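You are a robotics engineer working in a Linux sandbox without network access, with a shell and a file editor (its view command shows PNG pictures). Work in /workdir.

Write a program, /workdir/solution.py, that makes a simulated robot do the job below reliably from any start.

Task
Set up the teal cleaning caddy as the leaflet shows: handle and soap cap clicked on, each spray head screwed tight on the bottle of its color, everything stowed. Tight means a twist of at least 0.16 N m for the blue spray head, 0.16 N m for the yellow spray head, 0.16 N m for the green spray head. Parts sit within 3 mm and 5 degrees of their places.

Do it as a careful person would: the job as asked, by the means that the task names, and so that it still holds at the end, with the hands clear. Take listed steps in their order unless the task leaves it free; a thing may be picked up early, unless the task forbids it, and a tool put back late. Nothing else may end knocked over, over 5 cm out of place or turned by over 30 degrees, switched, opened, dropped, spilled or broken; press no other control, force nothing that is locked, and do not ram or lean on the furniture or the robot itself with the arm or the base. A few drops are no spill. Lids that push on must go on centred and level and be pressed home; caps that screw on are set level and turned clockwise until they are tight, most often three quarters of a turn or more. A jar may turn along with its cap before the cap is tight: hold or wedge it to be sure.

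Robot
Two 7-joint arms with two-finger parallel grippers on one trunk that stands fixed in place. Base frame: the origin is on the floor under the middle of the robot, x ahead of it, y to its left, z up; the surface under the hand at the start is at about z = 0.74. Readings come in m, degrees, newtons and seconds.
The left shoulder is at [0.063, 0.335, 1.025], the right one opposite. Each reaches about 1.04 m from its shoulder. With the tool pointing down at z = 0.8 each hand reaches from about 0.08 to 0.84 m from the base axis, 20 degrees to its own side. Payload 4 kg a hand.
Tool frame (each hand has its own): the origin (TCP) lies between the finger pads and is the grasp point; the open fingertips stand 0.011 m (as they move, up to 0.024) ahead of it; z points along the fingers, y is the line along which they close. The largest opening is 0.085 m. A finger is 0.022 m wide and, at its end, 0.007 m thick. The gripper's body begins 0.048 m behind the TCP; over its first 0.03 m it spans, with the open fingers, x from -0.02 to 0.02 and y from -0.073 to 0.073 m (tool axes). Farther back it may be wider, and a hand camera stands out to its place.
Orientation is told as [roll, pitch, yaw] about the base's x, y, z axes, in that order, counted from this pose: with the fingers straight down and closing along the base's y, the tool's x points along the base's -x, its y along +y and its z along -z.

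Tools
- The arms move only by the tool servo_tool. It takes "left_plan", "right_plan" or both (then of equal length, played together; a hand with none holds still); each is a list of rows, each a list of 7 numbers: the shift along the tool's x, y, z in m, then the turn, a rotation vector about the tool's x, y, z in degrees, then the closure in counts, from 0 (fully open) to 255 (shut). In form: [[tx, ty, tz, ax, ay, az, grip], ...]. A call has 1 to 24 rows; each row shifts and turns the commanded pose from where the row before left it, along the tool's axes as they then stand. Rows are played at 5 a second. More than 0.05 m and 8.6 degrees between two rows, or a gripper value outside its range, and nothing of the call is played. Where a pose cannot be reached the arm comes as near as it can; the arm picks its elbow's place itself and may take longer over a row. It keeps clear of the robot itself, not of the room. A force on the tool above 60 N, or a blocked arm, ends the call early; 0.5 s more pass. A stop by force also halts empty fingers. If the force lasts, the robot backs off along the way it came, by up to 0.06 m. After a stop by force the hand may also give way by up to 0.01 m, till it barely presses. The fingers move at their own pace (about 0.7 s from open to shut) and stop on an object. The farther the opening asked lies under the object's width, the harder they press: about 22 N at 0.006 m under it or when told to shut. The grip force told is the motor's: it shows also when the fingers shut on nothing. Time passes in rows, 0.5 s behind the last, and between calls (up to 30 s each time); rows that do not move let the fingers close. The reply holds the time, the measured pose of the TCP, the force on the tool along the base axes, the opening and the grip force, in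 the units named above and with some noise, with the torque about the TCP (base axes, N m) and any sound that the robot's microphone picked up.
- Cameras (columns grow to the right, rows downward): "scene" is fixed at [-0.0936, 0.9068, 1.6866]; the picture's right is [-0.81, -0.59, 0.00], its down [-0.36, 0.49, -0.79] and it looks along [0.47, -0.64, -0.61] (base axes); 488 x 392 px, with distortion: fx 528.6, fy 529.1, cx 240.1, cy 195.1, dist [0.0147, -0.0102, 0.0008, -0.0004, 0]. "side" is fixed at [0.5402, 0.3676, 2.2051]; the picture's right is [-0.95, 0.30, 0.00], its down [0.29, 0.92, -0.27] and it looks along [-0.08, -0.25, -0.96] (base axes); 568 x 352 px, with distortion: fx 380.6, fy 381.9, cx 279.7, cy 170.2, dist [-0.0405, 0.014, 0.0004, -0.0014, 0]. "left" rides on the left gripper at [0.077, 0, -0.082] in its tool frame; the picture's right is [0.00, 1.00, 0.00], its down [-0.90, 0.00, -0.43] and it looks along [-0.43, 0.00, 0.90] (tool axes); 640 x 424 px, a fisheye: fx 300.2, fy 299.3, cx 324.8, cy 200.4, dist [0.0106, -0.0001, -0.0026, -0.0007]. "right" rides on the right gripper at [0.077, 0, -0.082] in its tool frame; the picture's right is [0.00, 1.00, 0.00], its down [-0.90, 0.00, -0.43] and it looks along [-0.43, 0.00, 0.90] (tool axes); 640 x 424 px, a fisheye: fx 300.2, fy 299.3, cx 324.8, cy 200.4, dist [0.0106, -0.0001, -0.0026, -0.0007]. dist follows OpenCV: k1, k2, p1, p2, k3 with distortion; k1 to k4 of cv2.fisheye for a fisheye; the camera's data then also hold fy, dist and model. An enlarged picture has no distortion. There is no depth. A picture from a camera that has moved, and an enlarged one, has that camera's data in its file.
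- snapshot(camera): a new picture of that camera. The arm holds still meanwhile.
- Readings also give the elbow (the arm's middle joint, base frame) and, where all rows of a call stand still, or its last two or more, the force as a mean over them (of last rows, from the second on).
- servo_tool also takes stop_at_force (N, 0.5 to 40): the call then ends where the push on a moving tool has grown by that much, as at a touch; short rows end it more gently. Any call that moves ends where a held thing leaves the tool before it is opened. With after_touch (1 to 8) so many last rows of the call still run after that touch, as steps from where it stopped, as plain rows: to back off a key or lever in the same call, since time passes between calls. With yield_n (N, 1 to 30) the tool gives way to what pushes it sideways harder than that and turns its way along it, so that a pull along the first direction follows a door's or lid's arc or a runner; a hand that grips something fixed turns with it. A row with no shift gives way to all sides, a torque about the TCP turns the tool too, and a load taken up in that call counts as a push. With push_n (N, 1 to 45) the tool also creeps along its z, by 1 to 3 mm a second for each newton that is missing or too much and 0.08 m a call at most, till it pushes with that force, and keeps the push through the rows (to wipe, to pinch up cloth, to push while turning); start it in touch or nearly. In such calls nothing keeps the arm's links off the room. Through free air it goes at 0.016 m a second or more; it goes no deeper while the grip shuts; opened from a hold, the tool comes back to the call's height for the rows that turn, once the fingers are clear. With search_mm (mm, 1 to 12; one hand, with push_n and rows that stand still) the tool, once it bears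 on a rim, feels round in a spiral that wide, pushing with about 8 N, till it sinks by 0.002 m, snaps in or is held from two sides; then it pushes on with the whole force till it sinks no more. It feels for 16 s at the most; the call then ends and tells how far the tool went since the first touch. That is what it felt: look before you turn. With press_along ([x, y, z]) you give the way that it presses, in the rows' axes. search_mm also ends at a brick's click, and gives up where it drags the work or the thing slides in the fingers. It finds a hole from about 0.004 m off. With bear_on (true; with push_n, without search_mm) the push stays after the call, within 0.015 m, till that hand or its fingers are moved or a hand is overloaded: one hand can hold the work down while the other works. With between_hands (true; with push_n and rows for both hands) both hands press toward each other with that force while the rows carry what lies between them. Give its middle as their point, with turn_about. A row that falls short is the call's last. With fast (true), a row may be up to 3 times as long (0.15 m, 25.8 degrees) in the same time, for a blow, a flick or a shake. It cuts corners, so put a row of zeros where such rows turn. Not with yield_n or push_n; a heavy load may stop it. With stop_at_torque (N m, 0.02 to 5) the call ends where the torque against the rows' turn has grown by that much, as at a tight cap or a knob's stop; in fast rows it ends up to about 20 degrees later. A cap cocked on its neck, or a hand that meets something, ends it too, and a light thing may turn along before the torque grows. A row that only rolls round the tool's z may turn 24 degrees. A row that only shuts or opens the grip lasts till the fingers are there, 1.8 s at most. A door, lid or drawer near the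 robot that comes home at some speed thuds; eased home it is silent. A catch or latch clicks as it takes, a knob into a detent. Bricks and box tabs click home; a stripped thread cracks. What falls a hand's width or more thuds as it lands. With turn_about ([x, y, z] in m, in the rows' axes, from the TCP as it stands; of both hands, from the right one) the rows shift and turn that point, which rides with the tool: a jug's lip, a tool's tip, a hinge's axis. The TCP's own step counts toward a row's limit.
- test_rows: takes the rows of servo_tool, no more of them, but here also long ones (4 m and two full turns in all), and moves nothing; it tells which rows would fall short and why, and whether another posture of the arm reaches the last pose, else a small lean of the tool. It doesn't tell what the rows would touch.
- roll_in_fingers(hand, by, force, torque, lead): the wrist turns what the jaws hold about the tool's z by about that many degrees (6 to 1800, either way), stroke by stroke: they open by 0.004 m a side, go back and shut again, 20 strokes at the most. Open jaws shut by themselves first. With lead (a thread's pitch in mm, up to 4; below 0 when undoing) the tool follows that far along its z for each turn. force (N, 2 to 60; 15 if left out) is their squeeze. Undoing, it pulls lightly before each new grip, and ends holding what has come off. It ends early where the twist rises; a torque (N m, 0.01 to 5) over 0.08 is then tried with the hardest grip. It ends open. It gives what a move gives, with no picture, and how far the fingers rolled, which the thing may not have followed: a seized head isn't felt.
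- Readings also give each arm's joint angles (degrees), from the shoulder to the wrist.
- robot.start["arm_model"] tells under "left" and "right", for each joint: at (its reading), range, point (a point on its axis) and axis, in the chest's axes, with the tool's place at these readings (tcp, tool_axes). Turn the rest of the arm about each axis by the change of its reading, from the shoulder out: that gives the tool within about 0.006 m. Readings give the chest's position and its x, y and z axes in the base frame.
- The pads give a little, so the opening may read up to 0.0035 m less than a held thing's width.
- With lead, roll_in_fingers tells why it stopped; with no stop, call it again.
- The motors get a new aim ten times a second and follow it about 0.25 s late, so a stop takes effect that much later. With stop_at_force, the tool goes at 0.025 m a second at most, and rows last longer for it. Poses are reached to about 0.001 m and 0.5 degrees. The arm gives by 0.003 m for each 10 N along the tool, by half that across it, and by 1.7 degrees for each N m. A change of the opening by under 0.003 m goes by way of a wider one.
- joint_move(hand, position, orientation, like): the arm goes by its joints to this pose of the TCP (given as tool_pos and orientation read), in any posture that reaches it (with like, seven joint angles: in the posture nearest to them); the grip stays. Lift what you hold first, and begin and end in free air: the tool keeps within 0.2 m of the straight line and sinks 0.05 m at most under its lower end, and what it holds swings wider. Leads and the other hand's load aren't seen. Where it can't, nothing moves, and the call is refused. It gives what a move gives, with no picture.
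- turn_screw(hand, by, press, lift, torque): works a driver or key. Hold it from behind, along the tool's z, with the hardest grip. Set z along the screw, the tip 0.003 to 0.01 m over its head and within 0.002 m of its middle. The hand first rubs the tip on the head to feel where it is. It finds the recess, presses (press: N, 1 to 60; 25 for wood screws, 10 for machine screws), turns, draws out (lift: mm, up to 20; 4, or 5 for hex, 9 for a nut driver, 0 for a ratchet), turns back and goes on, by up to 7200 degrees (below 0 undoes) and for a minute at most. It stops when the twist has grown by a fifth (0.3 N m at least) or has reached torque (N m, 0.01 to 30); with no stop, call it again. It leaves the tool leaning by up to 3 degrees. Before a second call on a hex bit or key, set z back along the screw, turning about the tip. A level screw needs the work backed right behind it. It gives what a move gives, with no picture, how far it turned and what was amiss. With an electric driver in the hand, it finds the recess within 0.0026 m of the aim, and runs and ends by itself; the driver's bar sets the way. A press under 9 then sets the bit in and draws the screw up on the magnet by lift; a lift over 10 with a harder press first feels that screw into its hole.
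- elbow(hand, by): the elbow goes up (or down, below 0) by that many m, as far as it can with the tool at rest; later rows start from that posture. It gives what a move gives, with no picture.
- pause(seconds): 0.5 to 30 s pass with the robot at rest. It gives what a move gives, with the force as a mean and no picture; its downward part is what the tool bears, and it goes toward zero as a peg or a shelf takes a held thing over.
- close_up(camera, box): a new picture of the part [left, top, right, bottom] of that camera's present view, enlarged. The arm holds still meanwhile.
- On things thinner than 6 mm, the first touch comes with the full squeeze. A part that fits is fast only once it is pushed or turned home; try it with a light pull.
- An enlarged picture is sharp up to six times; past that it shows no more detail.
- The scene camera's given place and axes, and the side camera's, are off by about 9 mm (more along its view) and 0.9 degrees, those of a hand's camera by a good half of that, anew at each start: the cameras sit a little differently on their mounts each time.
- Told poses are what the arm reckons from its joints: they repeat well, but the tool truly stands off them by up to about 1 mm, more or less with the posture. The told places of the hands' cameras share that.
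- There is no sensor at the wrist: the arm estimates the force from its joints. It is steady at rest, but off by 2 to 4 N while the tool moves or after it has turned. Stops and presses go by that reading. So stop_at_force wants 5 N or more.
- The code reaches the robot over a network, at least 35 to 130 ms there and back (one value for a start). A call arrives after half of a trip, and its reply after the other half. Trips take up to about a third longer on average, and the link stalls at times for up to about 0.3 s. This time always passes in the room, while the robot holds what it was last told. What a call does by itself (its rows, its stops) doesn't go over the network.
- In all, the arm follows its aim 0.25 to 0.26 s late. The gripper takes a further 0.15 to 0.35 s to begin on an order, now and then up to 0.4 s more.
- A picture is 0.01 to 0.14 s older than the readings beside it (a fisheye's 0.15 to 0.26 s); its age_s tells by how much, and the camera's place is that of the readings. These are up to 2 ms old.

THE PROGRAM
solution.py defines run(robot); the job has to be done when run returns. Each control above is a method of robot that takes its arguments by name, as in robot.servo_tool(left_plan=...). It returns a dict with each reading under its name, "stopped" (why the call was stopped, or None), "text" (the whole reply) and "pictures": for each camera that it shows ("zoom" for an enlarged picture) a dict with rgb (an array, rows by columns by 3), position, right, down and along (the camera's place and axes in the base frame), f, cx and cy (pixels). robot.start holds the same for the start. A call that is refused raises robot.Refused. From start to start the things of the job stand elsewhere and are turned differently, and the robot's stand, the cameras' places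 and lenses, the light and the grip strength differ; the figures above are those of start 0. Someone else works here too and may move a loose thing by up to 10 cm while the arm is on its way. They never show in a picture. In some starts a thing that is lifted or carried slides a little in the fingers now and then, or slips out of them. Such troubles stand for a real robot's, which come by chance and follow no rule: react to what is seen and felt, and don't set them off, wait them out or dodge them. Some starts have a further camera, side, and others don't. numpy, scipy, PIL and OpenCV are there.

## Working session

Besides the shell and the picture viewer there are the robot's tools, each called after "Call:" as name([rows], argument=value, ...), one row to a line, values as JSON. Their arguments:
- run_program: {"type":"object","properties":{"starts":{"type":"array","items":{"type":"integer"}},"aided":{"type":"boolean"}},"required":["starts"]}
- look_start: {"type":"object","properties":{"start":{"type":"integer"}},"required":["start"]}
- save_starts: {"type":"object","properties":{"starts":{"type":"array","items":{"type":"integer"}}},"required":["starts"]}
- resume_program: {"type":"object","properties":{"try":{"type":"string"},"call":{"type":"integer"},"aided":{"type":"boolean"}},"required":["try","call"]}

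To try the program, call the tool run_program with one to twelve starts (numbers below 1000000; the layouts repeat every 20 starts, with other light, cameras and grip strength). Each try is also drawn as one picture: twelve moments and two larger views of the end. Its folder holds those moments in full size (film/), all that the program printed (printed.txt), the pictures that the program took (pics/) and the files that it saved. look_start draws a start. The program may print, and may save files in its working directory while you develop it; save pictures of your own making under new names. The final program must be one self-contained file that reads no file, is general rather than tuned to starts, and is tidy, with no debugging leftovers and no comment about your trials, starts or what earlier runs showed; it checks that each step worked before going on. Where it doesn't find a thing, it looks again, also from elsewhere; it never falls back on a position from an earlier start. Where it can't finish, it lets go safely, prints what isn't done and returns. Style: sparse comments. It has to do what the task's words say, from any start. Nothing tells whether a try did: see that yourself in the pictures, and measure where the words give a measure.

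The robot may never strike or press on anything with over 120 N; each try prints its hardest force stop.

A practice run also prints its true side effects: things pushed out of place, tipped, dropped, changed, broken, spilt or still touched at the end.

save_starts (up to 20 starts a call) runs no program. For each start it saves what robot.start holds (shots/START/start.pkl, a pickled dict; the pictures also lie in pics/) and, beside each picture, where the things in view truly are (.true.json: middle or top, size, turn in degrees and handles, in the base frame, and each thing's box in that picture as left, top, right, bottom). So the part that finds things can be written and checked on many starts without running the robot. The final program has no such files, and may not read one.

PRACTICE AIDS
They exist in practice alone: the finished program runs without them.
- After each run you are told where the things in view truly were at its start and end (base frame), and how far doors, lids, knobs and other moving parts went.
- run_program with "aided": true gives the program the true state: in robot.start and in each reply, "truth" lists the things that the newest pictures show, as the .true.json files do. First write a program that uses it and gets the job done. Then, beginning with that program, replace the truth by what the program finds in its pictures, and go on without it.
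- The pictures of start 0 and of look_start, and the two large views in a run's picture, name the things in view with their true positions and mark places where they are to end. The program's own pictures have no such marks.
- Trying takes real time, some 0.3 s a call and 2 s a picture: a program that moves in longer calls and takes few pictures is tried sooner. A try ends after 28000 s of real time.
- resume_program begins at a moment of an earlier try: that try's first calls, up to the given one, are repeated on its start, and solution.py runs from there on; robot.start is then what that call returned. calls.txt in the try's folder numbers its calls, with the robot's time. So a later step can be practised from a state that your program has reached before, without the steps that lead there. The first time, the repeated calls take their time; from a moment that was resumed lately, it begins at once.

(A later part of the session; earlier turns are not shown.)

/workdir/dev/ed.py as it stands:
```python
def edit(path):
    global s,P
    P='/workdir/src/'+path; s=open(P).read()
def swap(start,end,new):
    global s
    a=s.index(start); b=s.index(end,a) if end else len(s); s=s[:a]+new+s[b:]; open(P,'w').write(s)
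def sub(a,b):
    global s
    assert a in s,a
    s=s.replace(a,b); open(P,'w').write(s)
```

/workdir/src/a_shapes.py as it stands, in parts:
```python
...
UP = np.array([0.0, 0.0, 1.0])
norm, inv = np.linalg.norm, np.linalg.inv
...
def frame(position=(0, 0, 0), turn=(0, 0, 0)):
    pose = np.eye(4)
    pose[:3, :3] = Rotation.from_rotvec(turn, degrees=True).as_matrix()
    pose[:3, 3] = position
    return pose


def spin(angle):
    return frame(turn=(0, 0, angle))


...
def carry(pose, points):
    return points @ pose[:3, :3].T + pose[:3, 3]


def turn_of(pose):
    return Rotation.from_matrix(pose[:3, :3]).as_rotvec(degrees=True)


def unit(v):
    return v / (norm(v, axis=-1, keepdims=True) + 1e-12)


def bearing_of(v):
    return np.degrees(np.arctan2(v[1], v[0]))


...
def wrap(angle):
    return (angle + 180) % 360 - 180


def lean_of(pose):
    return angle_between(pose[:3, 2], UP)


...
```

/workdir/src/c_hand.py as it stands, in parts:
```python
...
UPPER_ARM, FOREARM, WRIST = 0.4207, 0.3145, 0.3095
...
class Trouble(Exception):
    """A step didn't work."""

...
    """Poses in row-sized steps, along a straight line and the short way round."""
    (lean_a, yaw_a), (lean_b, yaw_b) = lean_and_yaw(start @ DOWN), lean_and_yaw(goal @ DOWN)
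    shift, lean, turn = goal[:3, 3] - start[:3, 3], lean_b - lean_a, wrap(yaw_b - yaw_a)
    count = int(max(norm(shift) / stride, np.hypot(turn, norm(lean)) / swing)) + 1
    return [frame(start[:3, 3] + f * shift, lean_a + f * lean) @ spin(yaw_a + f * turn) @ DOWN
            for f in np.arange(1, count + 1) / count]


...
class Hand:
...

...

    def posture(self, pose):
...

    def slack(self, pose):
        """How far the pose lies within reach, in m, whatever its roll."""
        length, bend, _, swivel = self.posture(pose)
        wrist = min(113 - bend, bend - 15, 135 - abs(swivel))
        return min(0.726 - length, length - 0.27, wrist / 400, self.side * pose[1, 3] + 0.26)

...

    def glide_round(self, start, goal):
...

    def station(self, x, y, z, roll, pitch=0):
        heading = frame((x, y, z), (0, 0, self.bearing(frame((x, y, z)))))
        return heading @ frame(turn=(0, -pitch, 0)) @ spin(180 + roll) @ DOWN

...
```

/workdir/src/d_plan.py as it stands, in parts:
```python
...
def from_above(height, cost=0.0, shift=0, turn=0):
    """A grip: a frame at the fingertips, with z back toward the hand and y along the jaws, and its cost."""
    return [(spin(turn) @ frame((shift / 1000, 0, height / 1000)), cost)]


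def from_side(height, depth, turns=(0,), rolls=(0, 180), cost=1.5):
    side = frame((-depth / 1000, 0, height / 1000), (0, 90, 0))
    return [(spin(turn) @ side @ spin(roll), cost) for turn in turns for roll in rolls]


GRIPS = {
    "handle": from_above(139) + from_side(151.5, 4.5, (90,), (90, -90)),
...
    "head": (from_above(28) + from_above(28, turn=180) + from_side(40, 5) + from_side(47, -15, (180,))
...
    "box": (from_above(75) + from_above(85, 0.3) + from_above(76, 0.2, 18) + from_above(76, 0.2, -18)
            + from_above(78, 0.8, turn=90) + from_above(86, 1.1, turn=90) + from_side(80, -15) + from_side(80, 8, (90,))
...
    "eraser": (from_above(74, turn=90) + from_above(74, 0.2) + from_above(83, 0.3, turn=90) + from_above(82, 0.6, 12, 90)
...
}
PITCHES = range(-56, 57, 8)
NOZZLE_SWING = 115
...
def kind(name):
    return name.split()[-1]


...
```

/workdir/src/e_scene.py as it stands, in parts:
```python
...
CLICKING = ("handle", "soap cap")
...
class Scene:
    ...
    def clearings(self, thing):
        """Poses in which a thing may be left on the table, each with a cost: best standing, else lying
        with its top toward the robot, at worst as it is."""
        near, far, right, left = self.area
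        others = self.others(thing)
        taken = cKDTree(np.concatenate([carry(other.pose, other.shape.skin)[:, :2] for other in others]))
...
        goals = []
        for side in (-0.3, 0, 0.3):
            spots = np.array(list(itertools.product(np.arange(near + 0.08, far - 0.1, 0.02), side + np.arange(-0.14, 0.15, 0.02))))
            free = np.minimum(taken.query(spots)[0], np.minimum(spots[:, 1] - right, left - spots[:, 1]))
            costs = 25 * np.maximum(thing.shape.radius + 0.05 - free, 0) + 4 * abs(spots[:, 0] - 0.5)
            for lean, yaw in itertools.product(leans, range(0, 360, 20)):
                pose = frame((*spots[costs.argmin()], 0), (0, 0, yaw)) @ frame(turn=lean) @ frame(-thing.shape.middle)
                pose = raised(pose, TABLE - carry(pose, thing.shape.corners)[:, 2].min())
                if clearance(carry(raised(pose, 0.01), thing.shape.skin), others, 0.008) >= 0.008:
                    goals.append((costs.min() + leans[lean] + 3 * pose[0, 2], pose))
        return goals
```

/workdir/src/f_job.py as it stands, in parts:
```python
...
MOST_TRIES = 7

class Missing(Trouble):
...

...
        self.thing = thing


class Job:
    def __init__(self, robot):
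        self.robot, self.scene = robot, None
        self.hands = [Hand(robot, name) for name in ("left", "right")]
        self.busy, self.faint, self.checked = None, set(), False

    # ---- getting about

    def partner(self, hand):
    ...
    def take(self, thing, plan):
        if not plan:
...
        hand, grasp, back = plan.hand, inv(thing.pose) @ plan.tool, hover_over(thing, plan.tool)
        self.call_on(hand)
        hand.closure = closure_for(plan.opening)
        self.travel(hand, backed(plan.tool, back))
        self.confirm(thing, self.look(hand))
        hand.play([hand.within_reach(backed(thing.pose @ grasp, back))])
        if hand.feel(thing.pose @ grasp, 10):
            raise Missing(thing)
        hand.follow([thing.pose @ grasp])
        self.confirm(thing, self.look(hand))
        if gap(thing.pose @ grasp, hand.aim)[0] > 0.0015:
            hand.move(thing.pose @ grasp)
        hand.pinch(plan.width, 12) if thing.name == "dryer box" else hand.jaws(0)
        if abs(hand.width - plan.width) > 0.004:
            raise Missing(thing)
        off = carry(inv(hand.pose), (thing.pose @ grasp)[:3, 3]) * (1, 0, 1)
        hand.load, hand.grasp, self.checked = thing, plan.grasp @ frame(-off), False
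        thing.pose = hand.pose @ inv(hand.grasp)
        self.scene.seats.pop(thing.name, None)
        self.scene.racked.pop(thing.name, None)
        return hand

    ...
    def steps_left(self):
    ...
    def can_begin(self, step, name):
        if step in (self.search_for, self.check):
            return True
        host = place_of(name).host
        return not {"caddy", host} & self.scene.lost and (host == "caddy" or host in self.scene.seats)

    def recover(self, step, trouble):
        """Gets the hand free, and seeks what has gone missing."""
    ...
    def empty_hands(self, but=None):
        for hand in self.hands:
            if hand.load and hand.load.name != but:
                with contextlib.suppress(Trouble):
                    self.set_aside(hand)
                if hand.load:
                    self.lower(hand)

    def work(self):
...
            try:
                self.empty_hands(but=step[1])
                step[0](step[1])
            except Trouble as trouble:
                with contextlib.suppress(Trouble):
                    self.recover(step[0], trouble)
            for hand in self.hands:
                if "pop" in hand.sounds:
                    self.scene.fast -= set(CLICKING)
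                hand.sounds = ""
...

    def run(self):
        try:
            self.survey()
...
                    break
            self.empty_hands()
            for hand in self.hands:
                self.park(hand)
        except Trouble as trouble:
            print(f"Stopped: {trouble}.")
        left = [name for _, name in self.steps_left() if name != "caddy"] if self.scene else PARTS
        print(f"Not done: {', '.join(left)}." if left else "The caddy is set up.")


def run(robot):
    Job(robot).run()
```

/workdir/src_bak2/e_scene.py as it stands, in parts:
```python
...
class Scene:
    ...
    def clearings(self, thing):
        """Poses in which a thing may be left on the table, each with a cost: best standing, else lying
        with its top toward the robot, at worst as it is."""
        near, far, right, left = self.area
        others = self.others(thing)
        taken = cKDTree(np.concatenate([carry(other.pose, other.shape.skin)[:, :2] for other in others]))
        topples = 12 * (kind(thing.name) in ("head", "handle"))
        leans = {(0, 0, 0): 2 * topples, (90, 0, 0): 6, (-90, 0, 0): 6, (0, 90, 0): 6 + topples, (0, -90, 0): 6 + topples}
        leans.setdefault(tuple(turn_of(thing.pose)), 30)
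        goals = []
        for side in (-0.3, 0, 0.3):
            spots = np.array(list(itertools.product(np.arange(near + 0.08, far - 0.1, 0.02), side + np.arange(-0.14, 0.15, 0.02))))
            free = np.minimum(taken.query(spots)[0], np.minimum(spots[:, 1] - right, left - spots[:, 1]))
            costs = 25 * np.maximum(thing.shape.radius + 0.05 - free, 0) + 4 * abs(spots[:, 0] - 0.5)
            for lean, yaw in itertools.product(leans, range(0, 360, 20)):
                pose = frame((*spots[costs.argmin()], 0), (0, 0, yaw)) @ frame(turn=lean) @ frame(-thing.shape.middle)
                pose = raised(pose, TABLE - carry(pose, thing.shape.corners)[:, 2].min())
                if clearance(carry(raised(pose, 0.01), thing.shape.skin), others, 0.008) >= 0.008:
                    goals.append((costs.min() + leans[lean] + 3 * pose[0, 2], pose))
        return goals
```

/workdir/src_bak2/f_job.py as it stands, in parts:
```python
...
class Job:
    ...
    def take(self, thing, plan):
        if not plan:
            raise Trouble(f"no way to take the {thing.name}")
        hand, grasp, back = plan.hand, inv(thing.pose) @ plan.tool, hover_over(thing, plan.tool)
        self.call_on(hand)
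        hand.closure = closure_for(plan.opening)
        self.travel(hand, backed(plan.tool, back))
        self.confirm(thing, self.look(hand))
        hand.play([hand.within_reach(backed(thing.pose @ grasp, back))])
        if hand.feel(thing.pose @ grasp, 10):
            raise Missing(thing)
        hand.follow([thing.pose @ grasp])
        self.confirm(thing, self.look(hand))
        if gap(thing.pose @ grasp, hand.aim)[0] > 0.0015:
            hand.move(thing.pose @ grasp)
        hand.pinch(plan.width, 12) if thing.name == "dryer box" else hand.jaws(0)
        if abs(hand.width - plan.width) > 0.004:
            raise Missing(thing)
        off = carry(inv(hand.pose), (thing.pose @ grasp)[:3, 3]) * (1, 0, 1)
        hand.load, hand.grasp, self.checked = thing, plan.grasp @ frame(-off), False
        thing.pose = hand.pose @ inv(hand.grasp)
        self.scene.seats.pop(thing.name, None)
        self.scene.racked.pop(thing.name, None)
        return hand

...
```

```bash
cd /workdir/dev; export OMP_NUM_THREADS=1 OPENBLAS_NUM_THREADS=1; python3 - <<'E'
from ed import *
edit('c_hand.py')
sub("def glide(start, goal, stride=0.04, swing=8, least=1):","def glide(start, goal, stride=0.04, swing=8):")
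sub(" / swing, least - 1)) + 1"," / swing)) + 1")
swap("    def posture(","    def slack(",'''    def forearm(self, wrist):
        """The forearm's frame at the wrist, with the elbow up: x under it, y level, z along it."""
        length, along = norm(wrist - self.shoulder), unit(wrist - self.shoulder)
        side, lead = unit(np.array([-along[1], along[0], 0])), (length ** 2 + FOREARM ** 2 - UPPER_ARM ** 2) / (2 * length)
        under, slope = np.cross(side, along), np.arccos(np.clip(lead / FOREARM, -1, 1))
        c, s = np.cos(slope), np.sin(slope)
        return np.r_[np.c_[c * under - s * along, side, c * along + s * under, wrist], [[0, 0, 0, 1]]]

    def posture(self, pose):
        """How far the wrist is from the shoulder, and how it is bent, rolled and swivelled."""
        wrist = carry(pose, -WRIST * UP)
        turn = self.forearm(wrist)[:3, :3].T @ pose[:3, :3]
        return norm(wrist - self.shoulder), lean_of(turn), bearing_of(turn[2]), bearing_of(turn[:, 2])

''')
swap("    def glide_round(","    def station(",'''    def glide_round(self, start, goal):
        """Glides with the wrist going straight and its angles changing evenly, which keeps them in range."""
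        a, b = (np.r_[carry(pose, -WRIST * UP), self.posture(pose)[1:]] for pose in (start, goal))
        a[4] = self.roll + wrap(a[4] - self.roll)
        count = int(max(norm(b[:3] - a[:3]) / 0.04, norm(b[3:] - a[3:]) / 7)) + 1
        return [self.forearm(np.array(wrist)) @ spin(swivel) @ frame(turn=(0, bend, 0)) @ spin(180 - roll) @ frame(UP * WRIST)
                for *wrist, bend, roll, swivel in np.linspace(a, b, count + 1)[1:-1]] + [goal]

''')
edit('d_plan.py')
swap("GRIPS = {","PITCHES",'''GRIPS = {
    "handle": from_above(139) + from_side(151.5, 4.5, (90,), (90, -90)),
    "bottle": from_above(117) + from_side(128, 11) + from_side(75, 13, cost=1.8) + from_side(25, 13, cost=4),
    "head": (from_above(28) + from_above(28, turn=180) + from_side(40, 5) + from_side(47, -15, (180,))
             + from_side(53, 7, (90, -90), cost=4)),
    "box": (from_above(75) + from_above(85, 0.3) + from_above(76, 0.2, 18) + from_above(76, 0.2, -18)
            + from_above(78, 0.8, turn=90) + from_above(86, 1.1, turn=90) + from_side(80, -15) + from_side(80, 8, (90,))
            + from_side(30, 8, (90,), cost=4)),
    "eraser": (from_above(74, turn=90) + from_above(74, 0.2) + from_above(83, 0.3, turn=90) + from_above(82, 0.6, 12, 90)
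               + from_above(82, 0.6, -12, 90) + from_side(78, 6) + from_side(78, -5, (90,)) + from_side(25, 6, cost=4)),
    "soap": from_above(55) + from_above(90, 0.3) + from_side(68, 11) + from_side(20, 11, cost=4),
    "cap": from_above(4) + from_side(14, 8) + from_side(10, 8, rolls=(90, -90), cost=4),
    "roll": from_above(72) + from_above(81, 0.3) + from_side(80, 11) + from_side(25, 11, cost=4),
    "brush": from_above(60) + from_above(80, 0.4) + from_side(74, 11) + from_side(20, 9, cost=4),
}
''')
edit('e_scene.py')
swap("        topples = 12","        goals = []",'''        topples = 60 * (kind(thing.name) in ("head", "handle"))
        leans = {(0, 0, 0): 2 * topples, (90, 0, 0): 20, (-90, 0, 0): 20, (0, 90, 0): 20 + topples, (0, -90, 0): 20 + topples}
        leans.setdefault(tuple(turn_of(thing.pose)), 150)
''')
edit('f_job.py')
swap("    def work(self):","    def run(self):",'''    def work(self):
        """Tries each step a few times. Tells whether any worked."""
        tries, before = collections.Counter(), len(self.scene.seats) + len(self.scene.fast)
        while step := next((s for s in self.steps_left() if tries[s] < MOST_TRIES and self.can_begin(*s)), None):
            tries[step] += 2 if step[0] in (self.search_for, self.tighten) else 1
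            try:
                self.empty_hands(but=step[1])
                step[0](step[1])
            except Trouble as trouble:
                tries[step] += 2 * isinstance(trouble, Hemmed)
                with contextlib.suppress(Trouble):
                    self.recover(step[0], trouble)
            for hand in self.hands:
                if "pop" in hand.sounds:
                    self.scene.fast -= set(CLICKING)
                hand.sounds = ""
        return len(self.scene.seats) + len(self.scene.fast) > before

''')
sub('''            self.work()
''','''            for _ in range(3):  # what was hemmed in may be free once the rest is stowed
                if not self.work():
                    break
''')
sub("                tries[step] += 2 * isinstance(trouble, Hemmed)\n","")
sub('''raise Trouble(f"no way to take the {thing.name}")''','''raise Missing(thing, "can't be taken where it seems to be")''')
swap("class Missing","class Job",'''class Missing(Trouble):
    """A thing has to be sought anew."""

    def __init__(self, thing, why="isn't where it was"):
        super().__init__(f"the {thing.name} {why}")
        self.thing = thing


''')
E
python3 undef.py | tail -4
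(timeout 540 python3 p4.py 3 40 > /tmp/a.txt 2>&1 & timeout 540 python3 p4.py 4 40 > /tmp/b.txt 2>&1; wait); cat /tmp/a.txt /tmp/b.txt | sed -E 's/ +/ /g' > /tmp/c.txt; wc -l < /tmp/c.txt; grep -E "NOPLAN|NOROUTE|NOWAY|LOOP|Error|/[2-9][0-9]|/[1-9][0-9][0-9]" /tmp/c.txt | sort -k2,3 | cut -c1-190
```

```text
unused local match {'total'}
unused []
attrs {'entry', 'opening', 'host'}
long [735, 759, 930, 1079, 1108, 1187, 1373, 1435, 1439, 1453, 1588]
80
13 blue bottle [0.61 0.47] top 151 near stand 10: l2.9 p50>40 w27 l20 NOROUTE 3s
16 blue bottle [0.73 0.23] top -49 near leaflet 7: l11.9 p17>98 w27 l20 h0.95/301 ASIDE[0.5 0.24] t0 l0.1 p0>0 w27 l20 h0.93/7 17s
 5 blue head [0.46 0.49] top-109 near stand -0: l30.1 p32>32 w80 l20 h0.93/9 ASIDE[0.83 0.44] t90 l28.9 p32>32 w80 l20 h0.83/2 ASIDE[0.83 0.44] t90 l28.9 p32>32 w80 l20 h0.83/2 ASIDE[0.83 0.
11 blue head [0.48 0.32] top -12 near caddy 18: **NOPLAN 4s
18 blue head [0.56 0.14] top-133 near stand 7: **NOPLAN 9s
14 brush [0.69 0.03] top-129 near leaflet 3: r10.4 p17>82 w34 l20 h0.96/298 ASIDE[ 0.43 -0.2 ] t0 r0.4 p8>8 w34 l20 h0.83/7 30s
 2 dryer box [ 0.57 -0.22] top -0 near caddy 18: **NOPLAN 6s
12 dryer box [0.64 0.1 ] top 87 near leaflet -0: l6.2 p58>32 w30 l20 h0.96/7 NOWAY 3s
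14 dryer box [ 0.46 -0.45] top 105 near soap 6: r19.6 p8>8 w70 l20 h0.87/7 ASIDE[ 0.58 -0.45] t90 r19.4 p0>0 w70 l20 h0.83/0 ASIDE[ 0.58 -0.45] t90 r19.4 p0>0 w70 l20 h0.83/0 ASIDE[ 0.58 -0.
16 eraser [ 0.72 -0.06] top-178 near leaflet 3: r18.8 p0>0 w24 l20 h0.86/5 ASIDE[ 0.55 -0.43] t90 r18.6 p0>0 w24 l20 h0.83/0 ASIDE[ 0.55 -0.43] t90 r18.6 p0>0 w24 l20 h0.83/0 ASIDE[ 0.55 -0.
 5 green head [0.63 0.26] top 79 near stand -1: **NOPLAN 7s
 6 handle [ 0.51 -0.61] top -61 near holder 49: r12.4 p32>90 w19 l20 NOROUTE 6s
 9 soap cap [ 0.38 -0.06] top 73 near caddy 10: r22.9 p22>8 w20 l20 h0.86/10 ASIDE[ 0.52 -0.36] t90 r7.6 p0>90 w26 l20 h0.87/26 57s
 0 yellow head [0.65 0.26] top 100 near stand -1: **NOPLAN 6s
 5 yellow head [0.65 0.26] top 45 near stand -1: **NOPLAN 4s
 7 yellow head [0.64 0.33] top -26 near stand 10: **NOPLAN 3s
12 yellow head [0.51 0.41] top-107 near stand 7: l7.7 p32>58 w80 l20 NOROUTE 2s
16 yellow head [0.47 0.25] top 135 near caddy 14: l22.3 p8>8 w80 l20 h0.83/7 ASIDE[0.49 0.3 ] t90 l22.3 p8>8 w80 l20 h0.83/0 ASIDE[0.49 0.3 ] t90 l22.3 p8>8 w80 l20 h0.83/0 ASIDE[0.49 0.3 ] 
```

```bash
cd /workdir && ls && wc -l src/* && cat build.sh
```

```text
__pycache__
build.sh
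dev
pics
runs
shots
solution.py
src
src_bak1
src_bak2
start0
   329 src/a_shapes.py
   496 src/b_vision.py
   189 src/c_hand.py
   256 src/d_plan.py
   177 src/e_scene.py
   452 src/f_job.py
   121 src/z_debug.py
  2020 total
#!/bin/sh
# build.sh [extra files]: solution.py = src/[a-x]_*.py + extras
cd /workdir; cat src/[a-x]_*.py "$@" > solution.py; python3 -m py_compile solution.py && wc -l solution.py
```

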